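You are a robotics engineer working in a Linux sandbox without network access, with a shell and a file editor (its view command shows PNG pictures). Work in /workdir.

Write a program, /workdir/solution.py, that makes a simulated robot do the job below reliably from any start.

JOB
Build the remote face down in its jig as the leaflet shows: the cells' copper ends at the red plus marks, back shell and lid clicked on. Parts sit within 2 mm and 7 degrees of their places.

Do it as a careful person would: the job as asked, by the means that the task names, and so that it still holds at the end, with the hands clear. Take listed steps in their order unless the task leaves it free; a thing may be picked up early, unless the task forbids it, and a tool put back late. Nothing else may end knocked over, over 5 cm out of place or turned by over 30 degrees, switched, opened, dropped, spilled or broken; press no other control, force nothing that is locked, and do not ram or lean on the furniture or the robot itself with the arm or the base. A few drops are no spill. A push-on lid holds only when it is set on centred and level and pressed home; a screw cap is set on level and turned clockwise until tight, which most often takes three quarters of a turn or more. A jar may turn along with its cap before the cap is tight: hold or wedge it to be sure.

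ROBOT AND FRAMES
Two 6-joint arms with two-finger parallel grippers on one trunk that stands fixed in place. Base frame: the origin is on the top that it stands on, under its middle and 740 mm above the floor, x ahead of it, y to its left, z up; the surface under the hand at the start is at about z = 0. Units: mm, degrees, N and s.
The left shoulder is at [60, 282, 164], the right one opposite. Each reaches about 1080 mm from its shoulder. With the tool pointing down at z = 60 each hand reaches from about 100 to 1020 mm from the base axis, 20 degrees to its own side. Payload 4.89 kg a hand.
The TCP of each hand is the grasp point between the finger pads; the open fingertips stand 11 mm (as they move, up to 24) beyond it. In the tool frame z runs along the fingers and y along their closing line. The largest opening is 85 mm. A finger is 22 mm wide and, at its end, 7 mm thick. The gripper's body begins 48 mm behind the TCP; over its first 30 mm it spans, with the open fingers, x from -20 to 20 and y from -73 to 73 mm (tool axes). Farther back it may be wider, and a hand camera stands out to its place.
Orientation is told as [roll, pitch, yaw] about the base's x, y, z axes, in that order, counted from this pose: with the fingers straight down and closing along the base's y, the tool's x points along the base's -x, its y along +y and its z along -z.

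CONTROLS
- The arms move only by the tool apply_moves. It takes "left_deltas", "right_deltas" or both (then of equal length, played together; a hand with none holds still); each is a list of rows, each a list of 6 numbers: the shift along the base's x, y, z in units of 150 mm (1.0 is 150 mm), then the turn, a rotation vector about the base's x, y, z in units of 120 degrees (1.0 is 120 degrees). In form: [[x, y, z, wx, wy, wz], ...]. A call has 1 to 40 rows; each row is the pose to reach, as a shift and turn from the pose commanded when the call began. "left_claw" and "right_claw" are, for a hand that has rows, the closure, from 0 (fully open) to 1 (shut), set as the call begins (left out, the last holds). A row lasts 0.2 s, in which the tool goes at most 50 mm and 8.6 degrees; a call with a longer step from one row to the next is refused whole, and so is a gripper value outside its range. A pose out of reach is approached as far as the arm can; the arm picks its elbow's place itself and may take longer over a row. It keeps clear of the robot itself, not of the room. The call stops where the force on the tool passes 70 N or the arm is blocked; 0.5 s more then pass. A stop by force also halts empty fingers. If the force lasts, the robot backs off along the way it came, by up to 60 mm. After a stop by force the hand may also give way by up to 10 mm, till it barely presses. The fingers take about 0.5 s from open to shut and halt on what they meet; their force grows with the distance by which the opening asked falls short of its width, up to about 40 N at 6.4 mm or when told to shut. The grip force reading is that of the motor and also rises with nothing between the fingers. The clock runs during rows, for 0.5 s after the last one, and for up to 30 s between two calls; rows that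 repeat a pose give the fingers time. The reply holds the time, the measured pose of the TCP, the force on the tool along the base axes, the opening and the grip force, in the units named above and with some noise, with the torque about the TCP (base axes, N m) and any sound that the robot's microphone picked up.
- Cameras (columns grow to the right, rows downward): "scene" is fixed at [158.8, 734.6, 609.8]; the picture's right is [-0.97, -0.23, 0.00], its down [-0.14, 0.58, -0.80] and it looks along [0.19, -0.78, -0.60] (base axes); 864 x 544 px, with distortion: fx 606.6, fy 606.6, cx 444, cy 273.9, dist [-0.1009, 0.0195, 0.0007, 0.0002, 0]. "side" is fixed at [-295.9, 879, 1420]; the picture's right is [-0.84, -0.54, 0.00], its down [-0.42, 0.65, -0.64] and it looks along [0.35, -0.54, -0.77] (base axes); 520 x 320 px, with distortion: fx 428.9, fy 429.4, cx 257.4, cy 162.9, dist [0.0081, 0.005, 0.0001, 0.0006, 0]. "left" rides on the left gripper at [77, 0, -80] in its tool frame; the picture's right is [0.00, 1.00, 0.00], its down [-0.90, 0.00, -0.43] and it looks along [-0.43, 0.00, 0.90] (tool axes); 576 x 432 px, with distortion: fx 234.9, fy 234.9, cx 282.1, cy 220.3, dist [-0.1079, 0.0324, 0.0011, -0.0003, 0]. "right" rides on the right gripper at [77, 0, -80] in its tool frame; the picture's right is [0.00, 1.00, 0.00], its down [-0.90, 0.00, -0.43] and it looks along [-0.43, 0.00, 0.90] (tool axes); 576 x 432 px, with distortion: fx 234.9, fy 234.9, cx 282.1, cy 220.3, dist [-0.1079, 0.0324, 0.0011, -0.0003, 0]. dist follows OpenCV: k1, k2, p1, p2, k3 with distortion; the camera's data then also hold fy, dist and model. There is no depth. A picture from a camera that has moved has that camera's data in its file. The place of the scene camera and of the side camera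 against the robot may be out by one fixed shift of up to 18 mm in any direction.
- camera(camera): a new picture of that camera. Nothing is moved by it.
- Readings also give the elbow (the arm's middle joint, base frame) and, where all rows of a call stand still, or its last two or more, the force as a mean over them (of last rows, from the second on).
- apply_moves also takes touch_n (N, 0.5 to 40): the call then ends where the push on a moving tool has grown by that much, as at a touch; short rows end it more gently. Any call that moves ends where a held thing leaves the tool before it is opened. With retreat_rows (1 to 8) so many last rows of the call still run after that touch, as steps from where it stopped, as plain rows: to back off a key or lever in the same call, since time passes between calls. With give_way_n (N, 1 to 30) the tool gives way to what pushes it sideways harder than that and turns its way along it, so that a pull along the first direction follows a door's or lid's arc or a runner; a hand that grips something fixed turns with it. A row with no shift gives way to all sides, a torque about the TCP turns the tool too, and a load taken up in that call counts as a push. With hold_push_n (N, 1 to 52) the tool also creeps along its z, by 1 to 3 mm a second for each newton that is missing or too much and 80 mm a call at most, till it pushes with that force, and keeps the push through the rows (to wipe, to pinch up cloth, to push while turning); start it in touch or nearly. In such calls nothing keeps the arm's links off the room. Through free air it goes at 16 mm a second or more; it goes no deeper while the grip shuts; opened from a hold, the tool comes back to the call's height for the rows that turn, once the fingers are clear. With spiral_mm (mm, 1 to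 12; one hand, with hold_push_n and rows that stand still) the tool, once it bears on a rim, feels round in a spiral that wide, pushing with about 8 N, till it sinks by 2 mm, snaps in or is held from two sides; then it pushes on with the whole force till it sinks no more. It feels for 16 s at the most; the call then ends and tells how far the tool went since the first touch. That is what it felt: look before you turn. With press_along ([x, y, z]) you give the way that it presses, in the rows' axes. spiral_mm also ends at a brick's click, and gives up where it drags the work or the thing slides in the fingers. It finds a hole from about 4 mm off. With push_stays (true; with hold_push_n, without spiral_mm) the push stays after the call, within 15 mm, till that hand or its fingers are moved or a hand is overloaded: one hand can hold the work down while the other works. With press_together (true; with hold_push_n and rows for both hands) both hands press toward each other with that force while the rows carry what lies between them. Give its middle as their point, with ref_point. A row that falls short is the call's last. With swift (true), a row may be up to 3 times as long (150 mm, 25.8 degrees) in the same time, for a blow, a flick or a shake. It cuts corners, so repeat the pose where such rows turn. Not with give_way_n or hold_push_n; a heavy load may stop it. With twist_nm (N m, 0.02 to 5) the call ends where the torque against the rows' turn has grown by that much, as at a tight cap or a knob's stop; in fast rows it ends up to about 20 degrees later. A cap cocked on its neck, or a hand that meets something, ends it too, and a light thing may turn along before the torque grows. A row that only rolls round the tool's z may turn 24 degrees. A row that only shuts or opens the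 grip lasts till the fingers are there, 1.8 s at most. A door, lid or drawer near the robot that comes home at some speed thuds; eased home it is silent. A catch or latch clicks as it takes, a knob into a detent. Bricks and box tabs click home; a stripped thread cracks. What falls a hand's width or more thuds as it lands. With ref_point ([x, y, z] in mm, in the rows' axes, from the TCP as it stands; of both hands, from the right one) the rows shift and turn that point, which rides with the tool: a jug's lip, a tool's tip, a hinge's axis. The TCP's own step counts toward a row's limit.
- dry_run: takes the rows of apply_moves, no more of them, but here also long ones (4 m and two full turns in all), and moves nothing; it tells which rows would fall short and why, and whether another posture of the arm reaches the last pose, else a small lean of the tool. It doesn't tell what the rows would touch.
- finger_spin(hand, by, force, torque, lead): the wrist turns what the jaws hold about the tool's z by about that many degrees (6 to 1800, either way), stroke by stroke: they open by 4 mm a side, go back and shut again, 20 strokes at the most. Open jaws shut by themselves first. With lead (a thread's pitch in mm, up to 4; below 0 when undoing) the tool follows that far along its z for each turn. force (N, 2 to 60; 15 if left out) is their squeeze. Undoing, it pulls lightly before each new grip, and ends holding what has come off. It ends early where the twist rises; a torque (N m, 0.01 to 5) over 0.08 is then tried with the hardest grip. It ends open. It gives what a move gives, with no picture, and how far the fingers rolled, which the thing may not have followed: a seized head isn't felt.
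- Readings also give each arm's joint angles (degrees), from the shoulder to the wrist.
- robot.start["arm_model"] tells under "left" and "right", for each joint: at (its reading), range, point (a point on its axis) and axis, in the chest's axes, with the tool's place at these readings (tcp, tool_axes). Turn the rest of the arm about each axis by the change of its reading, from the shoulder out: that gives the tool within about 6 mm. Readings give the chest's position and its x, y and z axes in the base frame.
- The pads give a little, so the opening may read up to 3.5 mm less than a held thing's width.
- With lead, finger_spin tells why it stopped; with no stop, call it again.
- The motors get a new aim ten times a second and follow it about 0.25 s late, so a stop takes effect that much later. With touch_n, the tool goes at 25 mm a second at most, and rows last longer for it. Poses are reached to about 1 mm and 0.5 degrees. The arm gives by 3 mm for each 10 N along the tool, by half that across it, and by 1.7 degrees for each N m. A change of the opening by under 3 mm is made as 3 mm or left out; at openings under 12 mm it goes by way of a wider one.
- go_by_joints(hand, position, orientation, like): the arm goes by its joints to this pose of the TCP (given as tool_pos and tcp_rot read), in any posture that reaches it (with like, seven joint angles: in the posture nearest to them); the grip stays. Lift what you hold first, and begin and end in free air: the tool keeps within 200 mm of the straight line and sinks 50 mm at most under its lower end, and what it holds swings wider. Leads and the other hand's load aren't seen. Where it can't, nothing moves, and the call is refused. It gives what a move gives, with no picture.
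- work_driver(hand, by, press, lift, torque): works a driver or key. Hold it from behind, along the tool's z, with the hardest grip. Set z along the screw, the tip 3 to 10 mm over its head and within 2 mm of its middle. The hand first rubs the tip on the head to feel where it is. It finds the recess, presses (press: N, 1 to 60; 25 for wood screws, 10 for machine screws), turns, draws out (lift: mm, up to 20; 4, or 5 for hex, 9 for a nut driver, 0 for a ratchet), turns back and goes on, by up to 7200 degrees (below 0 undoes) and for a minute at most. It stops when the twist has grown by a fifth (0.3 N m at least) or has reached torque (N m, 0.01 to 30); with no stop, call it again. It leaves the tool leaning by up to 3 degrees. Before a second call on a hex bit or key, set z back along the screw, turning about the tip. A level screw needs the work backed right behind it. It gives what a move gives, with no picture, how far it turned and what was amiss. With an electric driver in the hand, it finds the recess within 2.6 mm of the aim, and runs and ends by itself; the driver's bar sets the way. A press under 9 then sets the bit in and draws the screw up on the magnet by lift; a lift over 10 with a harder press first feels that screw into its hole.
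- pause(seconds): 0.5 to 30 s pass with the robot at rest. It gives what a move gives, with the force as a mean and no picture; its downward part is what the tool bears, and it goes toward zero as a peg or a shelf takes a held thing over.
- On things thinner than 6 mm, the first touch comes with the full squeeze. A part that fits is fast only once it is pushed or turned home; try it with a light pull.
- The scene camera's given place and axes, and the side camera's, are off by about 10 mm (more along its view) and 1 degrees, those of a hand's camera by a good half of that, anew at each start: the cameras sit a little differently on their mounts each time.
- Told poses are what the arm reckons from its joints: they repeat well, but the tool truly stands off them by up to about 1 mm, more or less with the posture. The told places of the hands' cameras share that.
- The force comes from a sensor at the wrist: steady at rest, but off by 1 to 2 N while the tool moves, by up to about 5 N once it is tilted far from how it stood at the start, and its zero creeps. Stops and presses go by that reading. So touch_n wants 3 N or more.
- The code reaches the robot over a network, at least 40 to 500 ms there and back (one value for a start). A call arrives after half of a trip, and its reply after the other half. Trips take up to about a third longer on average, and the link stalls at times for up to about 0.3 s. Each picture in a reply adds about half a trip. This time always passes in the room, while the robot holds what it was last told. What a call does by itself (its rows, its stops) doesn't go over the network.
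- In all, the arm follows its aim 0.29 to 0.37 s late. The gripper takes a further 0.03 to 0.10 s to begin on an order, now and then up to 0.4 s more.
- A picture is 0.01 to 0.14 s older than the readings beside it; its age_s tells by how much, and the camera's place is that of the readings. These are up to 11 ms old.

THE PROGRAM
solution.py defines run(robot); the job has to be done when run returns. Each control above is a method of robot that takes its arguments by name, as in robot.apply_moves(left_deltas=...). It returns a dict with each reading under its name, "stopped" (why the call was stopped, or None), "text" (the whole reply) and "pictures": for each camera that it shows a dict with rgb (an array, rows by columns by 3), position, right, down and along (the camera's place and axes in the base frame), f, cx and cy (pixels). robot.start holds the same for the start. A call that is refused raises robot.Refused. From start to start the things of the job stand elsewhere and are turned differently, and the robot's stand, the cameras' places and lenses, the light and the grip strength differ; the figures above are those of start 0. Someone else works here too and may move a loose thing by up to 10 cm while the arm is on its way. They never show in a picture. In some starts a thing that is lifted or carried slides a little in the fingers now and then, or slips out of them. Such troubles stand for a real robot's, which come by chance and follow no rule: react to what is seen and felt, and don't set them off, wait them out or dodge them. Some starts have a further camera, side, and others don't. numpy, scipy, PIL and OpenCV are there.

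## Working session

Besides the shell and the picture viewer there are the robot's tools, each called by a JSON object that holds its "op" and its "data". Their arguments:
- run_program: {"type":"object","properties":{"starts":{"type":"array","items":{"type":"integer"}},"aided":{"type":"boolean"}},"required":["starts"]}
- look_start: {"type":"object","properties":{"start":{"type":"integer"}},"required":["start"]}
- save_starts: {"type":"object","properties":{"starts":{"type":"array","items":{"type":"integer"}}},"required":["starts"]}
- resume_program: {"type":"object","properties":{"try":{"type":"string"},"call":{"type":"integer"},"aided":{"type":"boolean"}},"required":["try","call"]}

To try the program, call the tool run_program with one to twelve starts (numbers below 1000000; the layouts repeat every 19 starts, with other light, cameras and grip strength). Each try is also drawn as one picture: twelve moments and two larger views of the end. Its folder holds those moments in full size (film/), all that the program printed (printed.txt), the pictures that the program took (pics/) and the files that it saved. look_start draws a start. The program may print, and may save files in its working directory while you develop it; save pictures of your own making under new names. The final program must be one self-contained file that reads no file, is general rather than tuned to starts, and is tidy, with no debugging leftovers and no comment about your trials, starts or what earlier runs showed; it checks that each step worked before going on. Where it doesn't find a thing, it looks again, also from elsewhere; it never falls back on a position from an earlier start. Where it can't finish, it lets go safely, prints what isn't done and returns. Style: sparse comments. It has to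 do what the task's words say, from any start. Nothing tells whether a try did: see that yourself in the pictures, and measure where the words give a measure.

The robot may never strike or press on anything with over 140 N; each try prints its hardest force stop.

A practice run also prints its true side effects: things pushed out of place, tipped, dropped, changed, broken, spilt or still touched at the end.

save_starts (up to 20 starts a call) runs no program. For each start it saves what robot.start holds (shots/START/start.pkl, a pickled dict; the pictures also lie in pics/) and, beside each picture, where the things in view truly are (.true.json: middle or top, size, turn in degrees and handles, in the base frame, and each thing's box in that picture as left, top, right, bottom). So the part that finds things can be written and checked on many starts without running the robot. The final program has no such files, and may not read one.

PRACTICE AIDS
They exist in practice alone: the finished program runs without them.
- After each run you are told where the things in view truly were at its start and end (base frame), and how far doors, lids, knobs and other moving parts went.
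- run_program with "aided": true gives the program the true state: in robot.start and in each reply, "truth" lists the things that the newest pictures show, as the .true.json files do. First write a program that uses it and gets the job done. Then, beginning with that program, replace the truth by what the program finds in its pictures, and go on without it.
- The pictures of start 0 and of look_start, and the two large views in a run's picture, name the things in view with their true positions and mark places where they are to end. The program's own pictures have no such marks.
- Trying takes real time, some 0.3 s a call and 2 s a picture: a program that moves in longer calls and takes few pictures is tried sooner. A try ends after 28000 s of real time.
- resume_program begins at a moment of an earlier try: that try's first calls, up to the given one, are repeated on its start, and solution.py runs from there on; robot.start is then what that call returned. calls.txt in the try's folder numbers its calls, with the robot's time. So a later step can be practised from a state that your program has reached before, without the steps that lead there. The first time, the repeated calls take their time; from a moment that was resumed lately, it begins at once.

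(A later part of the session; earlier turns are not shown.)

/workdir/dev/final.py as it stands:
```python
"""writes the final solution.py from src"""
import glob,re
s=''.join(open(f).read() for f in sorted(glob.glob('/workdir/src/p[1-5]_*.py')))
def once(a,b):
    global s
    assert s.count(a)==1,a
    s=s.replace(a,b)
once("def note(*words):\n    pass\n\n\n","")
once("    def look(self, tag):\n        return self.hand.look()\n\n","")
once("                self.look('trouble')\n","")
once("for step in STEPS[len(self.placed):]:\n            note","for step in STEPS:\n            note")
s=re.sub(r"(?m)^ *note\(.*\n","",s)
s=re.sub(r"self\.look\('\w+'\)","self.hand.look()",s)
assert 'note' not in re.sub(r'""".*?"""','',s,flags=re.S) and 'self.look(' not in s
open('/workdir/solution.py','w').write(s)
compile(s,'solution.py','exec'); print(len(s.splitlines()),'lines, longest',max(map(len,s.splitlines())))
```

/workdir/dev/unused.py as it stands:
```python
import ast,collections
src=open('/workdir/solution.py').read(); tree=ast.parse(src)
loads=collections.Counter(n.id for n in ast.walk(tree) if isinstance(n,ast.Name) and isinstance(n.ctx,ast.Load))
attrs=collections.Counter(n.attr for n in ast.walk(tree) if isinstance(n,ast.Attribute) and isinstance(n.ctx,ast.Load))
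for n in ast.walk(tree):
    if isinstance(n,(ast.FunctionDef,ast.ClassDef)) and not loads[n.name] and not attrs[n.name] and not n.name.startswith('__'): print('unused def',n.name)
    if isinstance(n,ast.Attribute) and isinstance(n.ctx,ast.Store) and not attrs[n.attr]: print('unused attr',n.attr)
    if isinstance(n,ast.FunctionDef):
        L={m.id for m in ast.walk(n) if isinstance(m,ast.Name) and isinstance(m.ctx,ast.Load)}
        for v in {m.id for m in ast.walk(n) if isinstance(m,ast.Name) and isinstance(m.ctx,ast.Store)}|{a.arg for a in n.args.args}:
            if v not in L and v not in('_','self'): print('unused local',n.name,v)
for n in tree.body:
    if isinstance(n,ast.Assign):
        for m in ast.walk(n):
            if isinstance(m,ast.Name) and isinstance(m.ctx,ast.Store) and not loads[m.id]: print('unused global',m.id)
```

{"op": "resume_program", "data": {"try": "043_start7618", "call": 214}}

```text
start 7618: the program ran to its end; ended at 754 s after 131 calls; force stops 0; side effects: none; picture: runs/045_start7618/film.png
truly, at the start (base frame, mm): display middle [244.0, 214.0, 19.0], turned -69.0 degrees; key mat middle [217.0, 286.0, 20.0], turned -69.0 degrees; orange power button middle [194.0, 347.0, 21.0], turned -69.0 degrees; red window middle [349.0, 177.0, 14.0], turned 157.0 degrees; circuit board middle [303.0, 271.0, 22.0], turned -69.0 degrees; contact plate middle [254.0, -110.0, 12.0], turned 38.0 degrees; small black cell middle [268.0, -230.0, 19.0], turned -90.0 degrees; small black cell middle [267.0, -315.0, 19.0], turned -90.0 degrees; back shell middle [343.0, -205.0, 19.0], turned -90.0 degrees; battery lid middle [336.0, -473.0, 6.0], turned 179.0 degrees; leaflet middle [521.0, 87.0, 133.0], turned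 -90.0 degrees; left parts board middle [262.0, 266.0, 9.0], turned -69.0 degrees; right parts board middle [303.0, -250.0, 14.0], turned -90.0 degrees
truly, at the end (base frame, mm): display middle [228.0, -41.0, 13.0], turned -90.0 degrees; key mat middle [228.0, 35.0, 11.0], turned -90.0 degrees; orange power button middle [229.0, -5.0, 12.0], turned -90.0 degrees; circuit board middle [229.0, 5.0, 21.0], turned -90.0 degrees; contact plate middle [228.0, 73.0, 26.0], turned -90.0 degrees; small black cell middle [262.0, -246.0, 19.0], turned -86.0 degrees; small black cell middle [268.0, -330.0, 19.0], turned -86.0 degrees; back shell middle [228.0, 5.0, 23.0], turned -90.0 degrees; battery lid middle [336.0, -473.0, 6.0], turned 179.0 degrees
Not done (practice over): cell, cell, battery lid
```

```bash
cd /workdir; python dev/final.py; cut -c1-170 runs/044_start7609/log.txt; echo; cut -c1-170 runs/045_start7618/log.txt; awk '{s+=$5} END {print s}' runs/045_start7618/times.txt; sort -k5 -n -r runs/045_start7618/times.txt | head -5
```

```text
1875 lines, longest 144
[119] == power button (wall 462s, robot 213s)
[119] TROUBLE practice
[124] chose right 13 700 put
[130] seen 1.55 <259.5 278.6 6.4 r-0.7 p-1.0 y69.0> 0
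[130] joint 1.57 0 1.52 <258.8 277.4 12.4 r180.0 p0.0 y-110.5>
[131] chose right 12.80 0.00 turn over
[134] seen 1.64 <259.1 276.4 10.0 r177.0 p3.0 y-112.2> 1
[134] joint 1.50 0 1.51 <258.8 277.4 12.3 r180.0 p0.0 y-110.7>
[136] touched on the way down -0.01 2.98
[137] grip [-0.19 -0.04 -0.   -0.09 -0.26  0.23] 13.30 28.6 [-0.3 -0.8  1.3]
[139] held [-0.39 -0.02  0.42  0.54  2.38  0.2 ] 13.30
[142] turning <405.0 -30.0 30.4 r0.0 p80.0 y105.0> <412.4 -54.6 33.8 r67.5 p-0.3 y15.7>
[147] chose right 28 0.00 put
[153] seen 1.92 <403.8 -26.2 3.1 r-1.9 p1.9 y39.1> 0
[153] joint 1.87 0 1.87 <403.7 -25.9 3.1 r-0.0 p0.1 y40.0>
[154] chose right 28 0.00 put
[156] seen 1.93 <403.9 -24.2 0.4 r-0.4 p-0.6 y39.8> 0
[156] joint 1.87 0 1.87 <403.8 -26.0 3.1 r0.0 p0.1 y39.9>
[159] grip [-0.34 -0.16  0.24 -0.1   0.1  -0.09] 28.00 22.5 [-0.6  0.   0.4]
[161] held [-1.25 -0.16  0.34 -0.12  1.82  0.11] 28.00
[163] held [ 1.08  0.33  0.26  0.07 -1.18 -0.21] 28.00
[163] jig [ 0.46 -0.29 -0.42 -0.01 -0.07 -0.08] 0.84
[165] down 0.86 [-0.53  0.21  0.62 -0.07  0.16  0.08] [-0.4 -0.4  1.1]
[165] down 0.86 [-0.53  0.21  0.62 -0.07  0.16  0.08] [-0.4 -0.4  1.1]
[170] press 8 True -0.23 [-0.4  0.2  1.2]
[173] pressed [ 0.1   0.48  0.01  0.03 -0.44 -0.23] 0.94
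[173] == key mat (wall 815s, robot 331s)
[173] GAVE UP practice over
[177] == end (wall 834s, robot 339s)

[214] == contact plate (wall 1073s, robot 376s)
[214] TROUBLE practice
[218] chose right 3 0.00 put
[224] seen 0.86 <254.6 -110.8 12.4 r-8.4 p4.0 y37.0> 0
[224] joint 1.07 0 0.97 <255.6 -110.0 2.0 r26.5 p66.8 y73.7>
[225] chose right 0.00 0.00 drag
[227] seen 0.99 <257.7 -109.5 -1.7 r25.4 p64.8 y72.4> 0
[227] joint 1.05 0 1.20 <255.5 -110.0 2.1 r27.9 p67.6 y74.9>
[228] drag <41.6 17.2 0.0 r0.0 p0.0 y0.0>
[231] dragged [-0.42 -0.31  6.99  0.    0.    0.  ]
[235] chose right 30.00 0 hand over
[241] seen 1.02 <253.9 -113.0 5.4 r115.3 p85.5 y175.2> 0
[241] joint 1.28 0 1.34 <254.6 -113.1 1.7 r23.2 p89.9 y83.9>
[243] chose left 0.00 0.00 drag
[249] seen 0.93 <258.1 -110.6 -1.8 r96.1 p85.4 y153.8> 0
[249] joint 1.23 0 1.22 <255.0 -112.0 2.7 r24.7 p64.5 y82.7>
[250] chose left 0.00 0.00 drag
[252] seen 1.13 <257.7 -110.6 -2.8 r21.2 p63.4 y78.5> 0
[252] joint 1.14 0 1.22 <255.3 -112.5 3.0 r48.5 p76.8 y107.8>
[253] chose left 0.00 0.00 drag
[255] seen 0.88 <257.3 -114.7 -0.5 r83.4 p83.2 y144.0> 3
[255] joint 1.17 0 1.31 <255.3 -112.5 3.1 r49.8 p76.7 y109.1>
[256] drag <45.0 0.0 0.0 r0.0 p0.0 y0.0>
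[259] dragged [-0.37  0.67  7.6  -0.    0.1   0.3 ]
[263] chose left 30.00 0 hand over
[269] seen 0.95 <252.2 -113.8 0.4 r63.6 p84.1 y131.0> 1
[269] joint 1.25 0 1.20 <256.1 -115.2 1.8 r-121.7 p89.9 y-53.8>
[270] chose left 0.00 0.00 drag
[272] seen 0.95 <252.2 -113.8 0.4 r63.6 p84.1 y131.0> 1
[272] joint 1.17 0 1.20 <256.1 -115.2 1.7 r-166.1 p89.9 y-98.5>
[273] drag <-41.6 -17.2 0.0 r0.0 p0.0 y0.0>
[276] dragged [-0.48 -0.11  2.3  -0.1   0.    0.  ]
[280] chose left 30.00 0 hand over
[287] seen 1.35 <226.8 -126.9 -1.7 r20.4 p85.2 y89.4> 0
[287] joint 1.62 0 1.64 <227.5 -127.9 1.1 r-17.5 p89.8 y51.2>
[288] chose left 0.00 0.00 drag
[290] seen 1.35 <226.8 -126.9 -1.7 r20.4 p85.2 y89.4> 0
[290] joint 1.63 0 1.64 <227.6 -127.9 1.1 r-50.4 p89.8 y18.3>
[291] drag <-45.0 0.0 0.0 r0.0 p0.0 y0.0>
[294] dragged [ 0.71 -0.   -0.2   0.    0.1  -0.  ]
[298] chose left 30.00 0 hand over
[304] seen 1.42 <191.0 -130.4 -1.4 r140.0 p86.4 y-151.6> 0
[304] joint 1.74 0 1.79 <188.9 -128.9 1.4 r-149.2 p90.0 y-80.3>
[305] chose left 30.00 0 hand over
[307] seen 1.43 <191.5 -130.9 -2.3 r159.9 p85.7 y-131.4> 0
[307] joint 1.75 0 1.79 <189.0 -129.0 1.3 r-176.4 p89.9 y-107.3>
[309] touched on the way down -0.76 0.99
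[310] grip [-0.45  0.56  0.16  0.    0.    0.13] 30.10 17.6 [-0.6  0.4  3.9]
[312] held [0. 0. 0. 0. 0. 0.] 30.10
[314] held [0. 0. 0. 0. 0. 0.] 30.10
[319] offered [ 0.29  0.75 -1.3   1.53  1.1   0.  ] 0.50
[322] grip [ 0.03 -0.49  0.55  0.07 -0.12 -0.06] 2.80 31.6 [-2.4  0.2  1. ]
[327] held [ 0.  0.  0. -0.  0.  0.] 2.80
[329] held [ 0.  0.  0. -0.  0.  0.] 2.80
[329] jig [ 0.6   0.24 -0.24 -0.05 -0.1  -0.2 ] 0.66
[331] down 1.47 [-0.5   0.43  4.25 -0.08  0.1  -0.21] [-0.9 -0.5  1.7]
[332] down 1.47 [-0.11  0.29  0.85 -0.18  0.1  -0.11] [-2.2 -0.3  2.4]
[337] press 8 True -0.94 [-0.8 -0.2  2.3]
[340] pressed [ 0.34  0.14  0.05  0.11  0.03 -0.51] 0.47
[340] == cell (wall 2318s, robot 745s)
[341] marks 0.81 0.00
[341] GAVE UP practice over
[345] == end (wall 2341s, robot 754s)
1110
332 apply_moves False 5.6 53.6
253 dry_run False 0.0 45.2
228 dry_run False 0.0 38.0
276 apply_moves True 8.2 37.4
294 apply_moves True 8.2 35.0
```

```bash
cd /workdir; top -bn1 | head -12; cp solution.py tmp/final_v046.py; rm -rf tmp/src_v046; cp -r src tmp/src_v046; grep -c "note\|DEV\|pickle" solution.py; python dev/unused.py 2>&1 | tail -5
```

```text
top - 18:09:52 up 10:54,  0 users,  load average: 0.12, 0.09, 0.09
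Tasks: 80 total, 1 running, 79 sleep, 0 d-sleep, 0 stopped, 0 zombie
%Cpu(s):  2.4 us,  2.4 sy,  0.0 ni, 92.9 id,  0.0 wa,  0.0 hi,  0.0 si,  2.4 st 
MiB Mem :   3984.7 total,   3704.1 free,    315.4 used,    178.5 buff/cache     
MiB Swap:      0.0 total,      0.0 free,      0.0 used.   3669.4 avail Mem 

  PID USER      PR  NI    VIRT    RES    SHR S  %CPU  %MEM     TIME+ COMMAND
    1 root      10 -10   66384  13572   9984 S   0.0   0.3   2:39.42 process_a+
    2 root      20   0       0      0      0 S   0.0   0.0   0:00.01 kthreadd
    3 root      20   0       0      0      0 S   0.0   0.0   0:00.00 pool_work+
    4 root       0 -20       0      0      0 I   0.0   0.0   0:00.00 kworker/R+
    5 root       0 -20       0      0      0 I   0.0   0.0   0:00.00 kworker/R+
1
```

{"op": "run_program", "data": {"starts": [9501,9503,9505,9506]}}

```text
start 9501: the program ran to its end; ended at 491 s after 306 calls; force stops 0; side effects: none; picture: runs/046_start9501/film.png
truly, at the start (base frame, mm): display middle [189.0, 225.0, 19.0], turned -101.0 degrees; key mat middle [204.0, 301.0, 20.0], turned -101.0 degrees; orange power button middle [216.0, 365.0, 21.0], turned -101.0 degrees; red window middle [282.0, 341.0, 14.0], turned -5.0 degrees; circuit board middle [269.0, 243.0, 22.0], turned -101.0 degrees; contact plate middle [486.0, -363.0, 5.0], turned 11.0 degrees; small black cell middle [241.0, -270.0, 19.0], turned -100.0 degrees; small black cell middle [227.0, -354.0, 19.0], turned -100.0 degrees; back shell middle [320.0, -258.0, 19.0], turned -100.0 degrees; battery lid middle [461.0, -446.0, 6.0], turned -99.0 degrees; leaflet middle [575.0, -35.0, 133.0], turned -83.0 degrees; front shell middle [278.0, -45.0, 14.0], turned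 -90.0 degrees; right parts board middle [273.0, -296.0, 14.0], turned -100.0 degrees
truly, at the end (base frame, mm): key mat middle [279.0, -15.0, 11.0], turned -90.0 degrees; orange power button middle [278.0, -54.0, 12.0], turned -89.0 degrees; red window middle [278.0, -119.0, 17.0], turned -90.0 degrees; circuit board middle [278.0, -45.0, 21.0], turned -90.0 degrees; contact plate middle [278.0, 23.0, 26.0], turned 90.0 degrees; small black cell middle [269.0, -2.0, 26.0], turned 90.0 degrees; small black cell middle [288.0, -1.0, 26.0], turned -90.0 degrees; back shell middle [278.0, -45.0, 23.0], turned -90.0 degrees; battery lid middle [278.0, 1.0, 28.0], turned -90.0 degrees

start 9503: the program ran to its end; ended at 743 s after 340 calls; force stops 0; side effects: none; picture: runs/046_start9503/film.png
truly, at the start (base frame, mm): display middle [188.0, 248.0, 19.0], turned -89.0 degrees; key mat middle [187.0, 325.0, 20.0], turned -89.0 degrees; orange power button middle [186.0, 390.0, 21.0], turned -89.0 degrees; red window middle [419.0, 367.0, 6.0], turned -7.0 degrees; circuit board middle [262.0, 281.0, 22.0], turned -89.0 degrees; contact plate middle [390.0, -11.0, 5.0], turned -104.0 degrees; small black cell middle [302.0, -195.0, 19.0], turned -90.0 degrees; small black cell middle [302.0, -280.0, 19.0], turned -90.0 degrees; back shell middle [438.0, -251.0, 15.0], turned -78.0 degrees; battery lid middle [446.0, -405.0, 6.0], turned -69.0 degrees; leaflet middle [580.0, 100.0, 133.0], turned -104.0 degrees; right parts board middle [338.0, -215.0, 14.0], turned -90.0 degrees; front shell middle [278.0, 55.0, 14.0], turned -90.0 degrees
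truly, at the end (base frame, mm): display middle [278.0, 10.0, 13.0], turned -91.0 degrees; key mat middle [278.0, 86.0, 11.0], turned -90.0 degrees; orange power button middle [279.0, 46.0, 12.0], turned -90.0 degrees; red window middle [278.0, -18.0, 17.0], turned -90.0 degrees; circuit board middle [278.0, 56.0, 21.0], turned -90.0 degrees; small black cell middle [288.0, 99.0, 26.0], turned -89.0 degrees; small black cell middle [269.0, 99.0, 26.0], turned 91.0 degrees; back shell middle [278.0, 55.0, 23.0], turned -90.0 degrees; battery lid middle [278.0, 102.0, 28.0], turned -90.0 degrees

start 9505: the program ran to its end; ended at 650 s after 306 calls; force stops 0; side effects: none; picture: runs/046_start9505/film.png
truly, at the start (base frame, mm): display middle [203.0, 314.0, 19.0], turned -120.0 degrees; key mat middle [242.0, 380.0, 20.0], turned -120.0 degrees; orange power button middle [274.0, 436.0, 21.0], turned -120.0 degrees; red window middle [167.0, -11.0, 6.0], turned -87.0 degrees; circuit board middle [284.0, 304.0, 22.0], turned -120.0 degrees; contact plate middle [370.0, -203.0, 5.0], turned -34.0 degrees; small black cell middle [176.0, -178.0, 19.0], turned -102.0 degrees; small black cell middle [159.0, -262.0, 19.0], turned -102.0 degrees; back shell middle [256.0, -169.0, 19.0], turned -102.0 degrees; battery lid middle [502.0, -161.0, 6.0], turned 97.0 degrees; leaflet middle [536.0, 188.0, 133.0], turned -83.0 degrees; front shell middle [278.0, 55.0, 14.0], turned -90.0 degrees; peg board middle [305.0, 1110.0, 15.0], turned -90.0 degrees; left parts board middle [254.0, 332.0, 9.0], turned -120.0 degrees
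truly, at the end (base frame, mm): display middle [278.0, 10.0, 13.0], turned -90.0 degrees; circuit board middle [278.0, 55.0, 21.0], turned -90.0 degrees; contact plate middle [278.0, 123.0, 26.0], turned -90.0 degrees; small black cell middle [288.0, 99.0, 26.0], turned -90.0 degrees; small black cell middle [269.0, 98.0, 26.0], turned 90.0 degrees; back shell middle [278.0, 55.0, 23.0], turned -90.0 degrees; battery lid middle [278.0, 101.0, 28.0], turned -89.0 degrees

start 9506: the program ran to its end; ended at 531 s after 310 calls; force stops 0; side effects: none; picture: runs/046_start9506/film.png
truly, at the start (base frame, mm): display middle [146.0, 182.0, 19.0], turned -103.0 degrees; key mat middle [164.0, 257.0, 20.0], turned -103.0 degrees; orange power button middle [179.0, 320.0, 21.0], turned -103.0 degrees; red window middle [424.0, 105.0, 6.0], turned -60.0 degrees; circuit board middle [227.0, 196.0, 22.0], turned -103.0 degrees; contact plate middle [354.0, 89.0, 5.0], turned 169.0 degrees; small black cell middle [233.0, -272.0, 19.0], turned -98.0 degrees; small black cell middle [221.0, -356.0, 19.0], turned -98.0 degrees; back shell middle [451.0, -367.0, 11.0], turned 162.0 degrees; battery lid middle [403.0, -476.0, 6.0], turned 58.0 degrees; leaflet middle [560.0, 4.0, 133.0], turned -86.0 degrees; right parts board middle [265.0, -297.0, 14.0], turned -98.0 degrees
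truly, at the end (base frame, mm): display middle [229.0, -90.0, 13.0], turned -90.0 degrees; key mat middle [229.0, -14.0, 11.0], turned -90.0 degrees; orange power button middle [229.0, -54.0, 12.0], turned 90.0 degrees; circuit board middle [229.0, -45.0, 21.0], turned -90.0 degrees; contact plate middle [229.0, 23.0, 26.0], turned 90.0 degrees; small black cell middle [238.0, -1.0, 26.0], turned -90.0 degrees; small black cell middle [218.0, -1.0, 26.0], turned 90.0 degrees; back shell middle [228.0, -45.0, 23.0], turned -90.0 degrees; battery lid middle [228.0, 1.0, 28.0], turned -90.0 degrees
```

```bash
cd /workdir; for r in runs/046_*; do echo $r; cat $r/printed.txt; done; python - <<'E'
import cv2,numpy as np,glob
ims=[]
for r in sorted(glob.glob('/workdir/runs/046_*')):
    im=cv2.imread(r+'/film.png'); print(im.shape)
    h=im.shape[0]; ims.append(im[int(h*0.55):])
w=min(i.shape[1] for i in ims); im=np.vstack([i[:,:w] for i in ims]); cv2.imwrite('/workdir/tmp/m.png',cv2.resize(im,None,fx=0.8,fy=0.8,interpolation=cv2.INTER_AREA))
E
```

```text
runs/046_start9501
runs/046_start9503
runs/046_start9505
runs/046_start9506
(1000, 1280, 3)
(1000, 1280, 3)
(1000, 1280, 3)
(1000, 1280, 3)
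```

View /workdir/tmp/m.png

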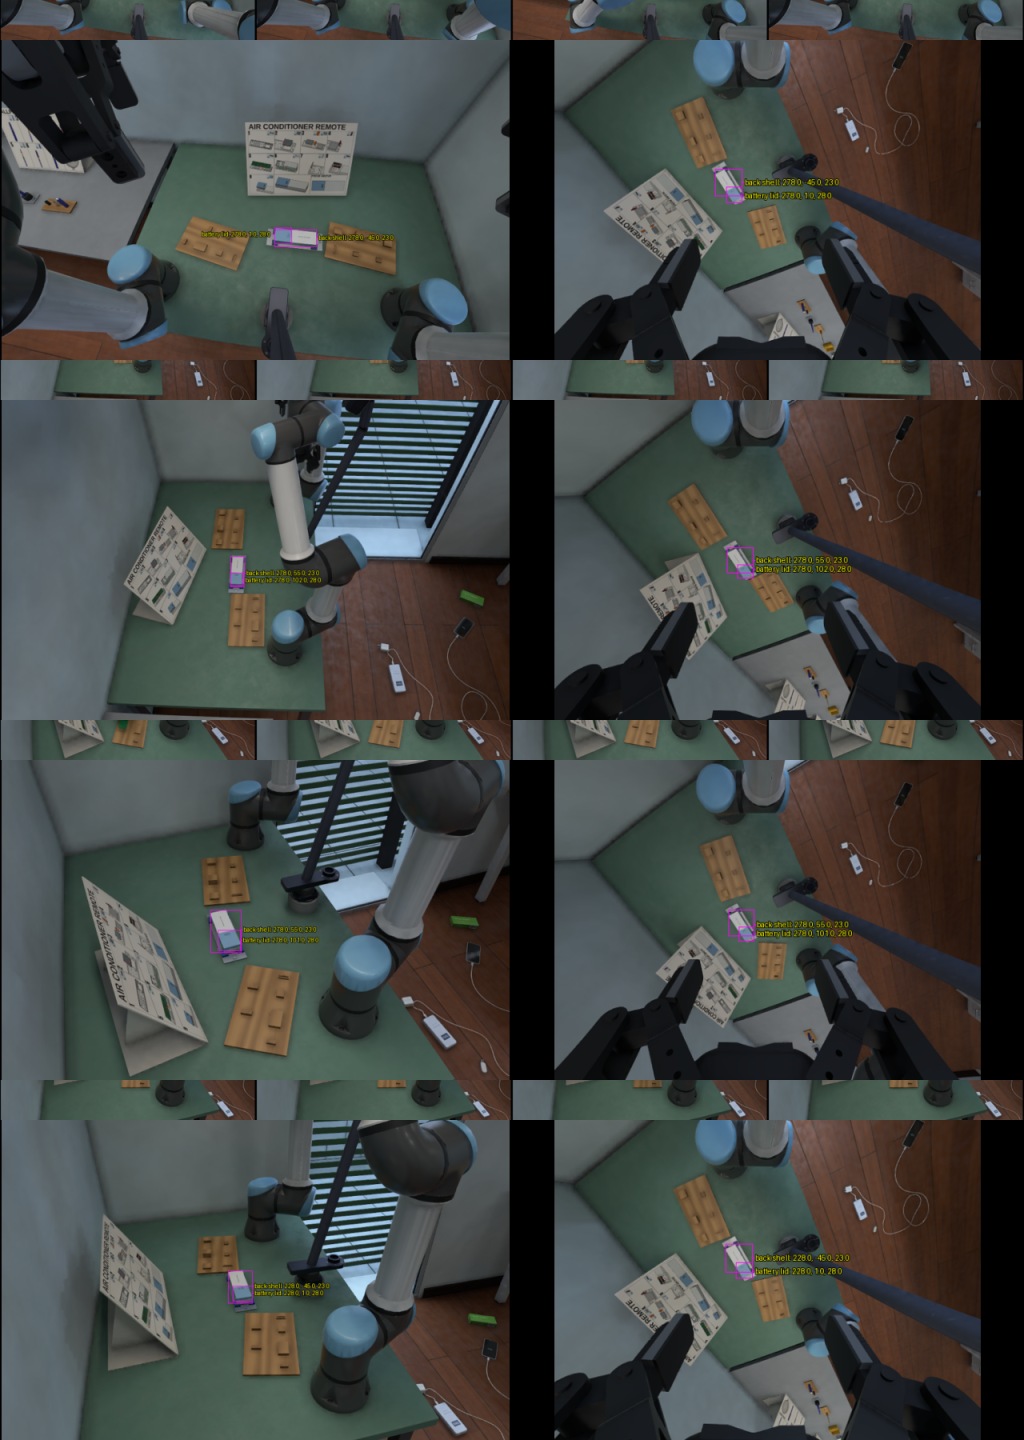

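{"op": "run_program", "data": {"starts": [9508,9510,9511,9512,9514,9515]}}

```text
start 9508: the program ran to its end; ended at 507 s after 301 calls; force stops 0; side effects: none; picture: runs/047_start9508/film.png
truly, at the start (base frame, mm): display middle [217.0, 196.0, 19.0], turned -105.0 degrees; key mat middle [237.0, 271.0, 20.0], turned -105.0 degrees; orange power button middle [253.0, 333.0, 21.0], turned -105.0 degrees; red window middle [342.0, -28.0, 6.0], turned -175.0 degrees; circuit board middle [298.0, 208.0, 22.0], turned -105.0 degrees; contact plate middle [445.0, -118.0, 5.0], turned 155.0 degrees; small black cell middle [302.0, -295.0, 19.0], turned -90.0 degrees; small black cell middle [302.0, -380.0, 19.0], turned -90.0 degrees; back shell middle [333.0, -167.0, 17.0], turned -180.0 degrees; battery lid middle [461.0, -320.0, 6.0], turned 32.0 degrees; leaflet middle [617.0, -128.0, 133.0], turned -91.0 degrees; front shell middle [278.0, -45.0, 14.0], turned -90.0 degrees; right parts board middle [338.0, -315.0, 14.0], turned -90.0 degrees; left parts board middle [261.0, 228.0, 9.0], turned -105.0 degrees
truly, at the end (base frame, mm): display middle [278.0, -90.0, 13.0], turned -90.0 degrees; key mat middle [279.0, -14.0, 11.0], turned -90.0 degrees; orange power button middle [279.0, -53.0, 12.0], turned -90.0 degrees; red window middle [278.0, -119.0, 17.0], turned -90.0 degrees; circuit board middle [278.0, -44.0, 21.0], turned -90.0 degrees; contact plate middle [278.0, 23.0, 26.0], turned 90.0 degrees; small black cell middle [288.0, -1.0, 26.0], turned -91.0 degrees; small black cell middle [269.0, -1.0, 26.0], turned 90.0 degrees; back shell middle [278.0, -45.0, 23.0], turned -90.0 degrees; battery lid middle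 [278.0, 2.0, 28.0], turned -90.0 degrees

start 9510: the program ran to its end; ended at 590 s after 321 calls; force stops 0; side effects: none; picture: runs/047_start9510/film.png
truly, at the start (base frame, mm): display middle [283.0, 167.0, 19.0], turned -90.0 degrees; key mat middle [283.0, 244.0, 20.0], turned -90.0 degrees; orange power button middle [282.0, 309.0, 21.0], turned -90.0 degrees; red window middle [208.0, -50.0, 6.0], turned 100.0 degrees; circuit board middle [358.0, 199.0, 22.0], turned -90.0 degrees; contact plate middle [396.0, -263.0, 5.0], turned 171.0 degrees; small black cell middle [203.0, -333.0, 19.0], turned -82.0 degrees; small black cell middle [214.0, -418.0, 19.0], turned -82.0 degrees; back shell middle [275.0, -299.0, 19.0], turned -82.0 degrees; battery lid middle [567.0, -414.0, 6.0], turned -140.0 degrees; leaflet middle [585.0, -12.0, 133.0], turned -91.0 degrees; front shell middle [278.0, -45.0, 14.0], turned -90.0 degrees; right parts board middle [241.0, -348.0, 14.0], turned -82.0 degrees; left parts board middle [318.0, 209.0, 9.0], turned -90.0 degrees
truly, at the end (base frame, mm): key mat middle [279.0, -14.0, 11.0], turned -90.0 degrees; orange power button middle [279.0, -54.0, 12.0], turned -90.0 degrees; circuit board middle [278.0, -45.0, 21.0], turned -90.0 degrees; contact plate middle [278.0, 23.0, 26.0], turned -89.0 degrees; small black cell middle [288.0, 0.0, 26.0], turned -90.0 degrees; small black cell middle [269.0, -1.0, 26.0], turned 90.0 degrees; back shell middle [278.0, -45.0, 23.0], turned -90.0 degrees; battery lid middle [279.0, 2.0, 28.0], turned -90.0 degrees

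start 9511: the program ran to its end; ended at 642 s after 325 calls; force stops 0; side effects: none; picture: runs/047_start9511/film.png
truly, at the start (base frame, mm): display middle [291.0, 277.0, 19.0], turned -114.0 degrees; key mat middle [323.0, 347.0, 20.0], turned -114.0 degrees; orange power button middle [350.0, 406.0, 21.0], turned -114.0 degrees; red window middle [166.0, 54.0, 6.0], turned 103.0 degrees; circuit board middle [373.0, 275.0, 22.0], turned -114.0 degrees; contact plate middle [434.0, -150.0, 5.0], turned 114.0 degrees; small black cell middle [272.0, -236.0, 19.0], turned -96.0 degrees; small black cell middle [263.0, -320.0, 19.0], turned -96.0 degrees; back shell middle [350.0, -219.0, 19.0], turned -96.0 degrees; battery lid middle [548.0, -307.0, 6.0], turned -97.0 degrees; leaflet middle [577.0, -24.0, 133.0], turned -89.0 degrees; left parts board middle [341.0, 301.0, 9.0], turned -114.0 degrees; front shell middle [278.0, 5.0, 14.0], turned -90.0 degrees
truly, at the end (base frame, mm): display middle [278.0, -40.0, 13.0], turned -90.0 degrees; key mat middle [278.0, 37.0, 11.0], turned -90.0 degrees; orange power button middle [278.0, -4.0, 12.0], turned -90.0 degrees; circuit board middle [278.0, 6.0, 21.0], turned -90.0 degrees; contact plate middle [278.0, 73.0, 26.0], turned 90.0 degrees; small black cell middle [288.0, 49.0, 26.0], turned -90.0 degrees; small black cell middle [268.0, 49.0, 26.0], turned 90.0 degrees; back shell middle [278.0, 5.0, 23.0], turned -90.0 degrees; battery lid middle [278.0, 52.0, 28.0], turned -90.0 degrees

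start 9512: the program ran to its end; ended at 619 s after 322 calls; force stops 0; side effects: none; picture: runs/047_start9512/film.png
truly, at the start (base frame, mm): display middle [223.0, 167.0, 19.0], turned -100.0 degrees; key mat middle [236.0, 243.0, 20.0], turned -100.0 degrees; orange power button middle [247.0, 307.0, 21.0], turned -100.0 degrees; red window middle [328.0, 59.0, 2.0], turned 93.0 degrees; circuit board middle [303.0, 186.0, 22.0], turned -100.0 degrees; contact plate middle [168.0, -270.0, 5.0], turned -42.0 degrees; small black cell middle [326.0, -323.0, 19.0], turned -98.0 degrees; small black cell middle [313.0, -407.0, 19.0], turned -98.0 degrees; back shell middle [404.0, -309.0, 19.0], turned -98.0 degrees; battery lid middle [380.0, -579.0, 6.0], turned 104.0 degrees; leaflet middle [596.0, -42.0, 133.0], turned -95.0 degrees; right parts board middle [358.0, -348.0, 14.0], turned -98.0 degrees; left parts board middle [265.0, 202.0, 9.0], turned -100.0 degrees; front shell middle [278.0, -95.0, 14.0], turned -90.0 degrees
truly, at the end (base frame, mm): display middle [279.0, -139.0, 13.0], turned -90.0 degrees; key mat middle [279.0, -63.0, 11.0], turned -90.0 degrees; orange power button middle [279.0, -103.0, 12.0], turned -90.0 degrees; red window middle [278.0, -168.0, 17.0], turned -90.0 degrees; circuit board middle [279.0, -95.0, 21.0], turned -90.0 degrees; contact plate middle [278.0, -26.0, 26.0], turned -90.0 degrees; small black cell middle [288.0, -50.0, 26.0], turned -90.0 degrees; small black cell middle [269.0, -50.0, 26.0], turned 90.0 degrees; back shell middle [278.0, -94.0, 23.0], turned -90.0 degrees; battery lid middle [278.0, -48.0, 28.0], turned -90.0 degrees

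start 9514: the program ran to its end; ended at 504 s after 301 calls; force stops 0; side effects: none; picture: runs/047_start9514/film.png
truly, at the start (base frame, mm): display middle [298.0, 206.0, 19.0], turned -90.0 degrees; key mat middle [298.0, 283.0, 20.0], turned -90.0 degrees; orange power button middle [299.0, 348.0, 21.0], turned -90.0 degrees; red window middle [340.0, 86.0, 6.0], turned -117.0 degrees; circuit board middle [373.0, 238.0, 22.0], turned -90.0 degrees; contact plate middle [481.0, -339.0, 5.0], turned 139.0 degrees; small black cell middle [258.0, -350.0, 19.0], turned -80.0 degrees; small black cell middle [273.0, -434.0, 19.0], turned -80.0 degrees; back shell middle [293.0, -221.0, 15.0], turned 7.0 degrees; battery lid middle [393.0, -425.0, 12.0], turned -163.0 degrees; leaflet middle [570.0, 12.0, 133.0], turned -83.0 degrees; left parts board middle [333.0, 248.0, 9.0], turned -90.0 degrees; front shell middle [278.0, -45.0, 14.0], turned -90.0 degrees; right parts board middle [296.0, -364.0, 14.0], turned -80.0 degrees
truly, at the end (base frame, mm): display middle [279.0, -90.0, 13.0], turned -90.0 degrees; key mat middle [279.0, -14.0, 11.0], turned -90.0 degrees; orange power button middle [278.0, -54.0, 12.0], turned -90.0 degrees; circuit board middle [279.0, -45.0, 21.0], turned -90.0 degrees; contact plate middle [278.0, 23.0, 26.0], turned 90.0 degrees; small black cell middle [269.0, -1.0, 26.0], turned 90.0 degrees; small black cell middle [288.0, -1.0, 26.0], turned -90.0 degrees; back shell middle [278.0, -45.0, 23.0], turned -90.0 degrees; battery lid middle [278.0, 2.0, 28.0], turned -90.0 degrees

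start 9515: the program ran to its end; ended at 534 s after 340 calls; force stops 0; side effects: none; picture: runs/047_start9515/film.png
truly, at the start (base frame, mm): display middle [186.0, 232.0, 19.0], turned -87.0 degrees; key mat middle [182.0, 309.0, 20.0], turned -87.0 degrees; orange power button middle [179.0, 374.0, 21.0], turned -87.0 degrees; red window middle [319.0, -170.0, 6.0], turned 96.0 degrees; circuit board middle [259.0, 268.0, 22.0], turned -87.0 degrees; contact plate middle [435.0, -33.0, 5.0], turned 112.0 degrees; small black cell middle [258.0, -332.0, 19.0], turned -71.0 degrees; small black cell middle [285.0, -412.0, 19.0], turned -71.0 degrees; back shell middle [321.0, -284.0, 19.0], turned -71.0 degrees; battery lid middle [407.0, -454.0, 10.0], turned 55.0 degrees; leaflet middle [577.0, -41.0, 133.0], turned -89.0 degrees; left parts board middle [219.0, 275.0, 9.0], turned -87.0 degrees; right parts board middle [298.0, -339.0, 14.0], turned -71.0 degrees; front shell middle [228.0, -45.0, 14.0], turned -90.0 degrees
truly, at the end (base frame, mm): display middle [228.0, -90.0, 13.0], turned -89.0 degrees; key mat middle [228.0, -14.0, 11.0], turned -90.0 degrees; orange power button middle [228.0, -54.0, 12.0], turned -90.0 degrees; red window middle [228.0, -119.0, 17.0], turned -90.0 degrees; circuit board middle [229.0, -45.0, 21.0], turned -90.0 degrees; contact plate middle [228.0, 23.0, 26.0], turned 90.0 degrees; small black cell middle [238.0, -1.0, 26.0], turned -90.0 degrees; small black cell middle [218.0, -1.0, 26.0], turned 90.0 degrees; back shell middle [228.0, -45.0, 23.0], turned -90.0 degrees; battery lid middle [228.0, 1.0, 28.0], turned -90.0 degrees
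```

```bash
cd /workdir; cmp solution.py tmp/final_v046.py && echo same; for r in runs/047_*; do echo $r; cat $r/printed.txt; done; grep -n "note\|DEV\|pickle\|open(\|print(\|truth" solution.py; python - <<'E'
import cv2,numpy as np,glob
ims=[]
for r in sorted(glob.glob('/workdir/runs/047_*')):
    im=cv2.imread(r+'/film.png'); im=im[600:,:640].copy(); cv2.putText(im,r[-4:],(5,22),0,0.7,(0,255,255),2); ims.append(im)
cv2.imwrite('/workdir/tmp/m.png',np.vstack([np.hstack(ims[i:i+2]) for i in (0,2,4)]))
E
cat dev/ls.py dev/mt.py; for r in runs/046_* runs/047_*; do echo $r $(ls $r/pics/*.png | wc -l) $(wc -l < $r/calls.txt); done
```

```text
same
runs/047_start9508
runs/047_start9510
runs/047_start9511
runs/047_start9512
runs/047_start9514
runs/047_start9515
269:    def footprint(self, T):
1306:        return [step.model.footprint(self.places[step]) for step in STEPS[len(self.placed) + 1:] if step in self.places]
1368:        """Looks for the part in these views and notes its place."""
1867:            print(f'Not done ({trouble}):', ', '.join(step.model.name for step in STEPS[len(self.placed):]))
1871:            print(f'The hands could not be taken away: {trouble}')
exec(open('/workdir/dev/rp.py').read())
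run=sys.argv[1]; out=[]
for n in numbers(run)[18:]:
    f=glob.glob(f'/workdir/runs/{run}/pics/{n:03d}_*.json')[0]; j=json.load(open(f))
    C=np.eye(4); C[:3,:3]=np.array([j['right'],j['down'],j['along']]).T; C[:3,3]=j['position']; T=C@inv(NOMINAL_MOUNT)
    out.append(f"{n}{f.split('_')[-1][0]}({T[0,3]:.0f},{T[1,3]:.0f},{T[2,3]:.0f})")
print(' '.join(out))
import sys,cv2,numpy as np,glob
run=sys.argv[1]; out=sys.argv[2]; ns=sys.argv[3:]
ims=[]
for n in ns:
    f=glob.glob(f'runs/{run}/pics/{int(n):03d}_*.png')[0]
    im=cv2.imread(f); im=cv2.resize(im,(576,432))
    cv2.putText(im,f.split('/')[-1],(5,18),0,0.6,(0,255,255),2); ims.append(im)
while len(ims)%3: ims.append(np.zeros_like(ims[0]))
cv2.imwrite(out,np.vstack([np.hstack(ims[i:i+3]) for i in range(0,len(ims),3)]))
runs/046_start9501 74 306
runs/046_start9503 82 340
runs/046_start9505 75 306
runs/046_start9506 74 310
runs/047_start9508 74 301
runs/047_start9510 77 321
runs/047_start9511 79 325
runs/047_start9512 79 322
runs/047_start9514 75 301
runs/047_start9515 76 340
```

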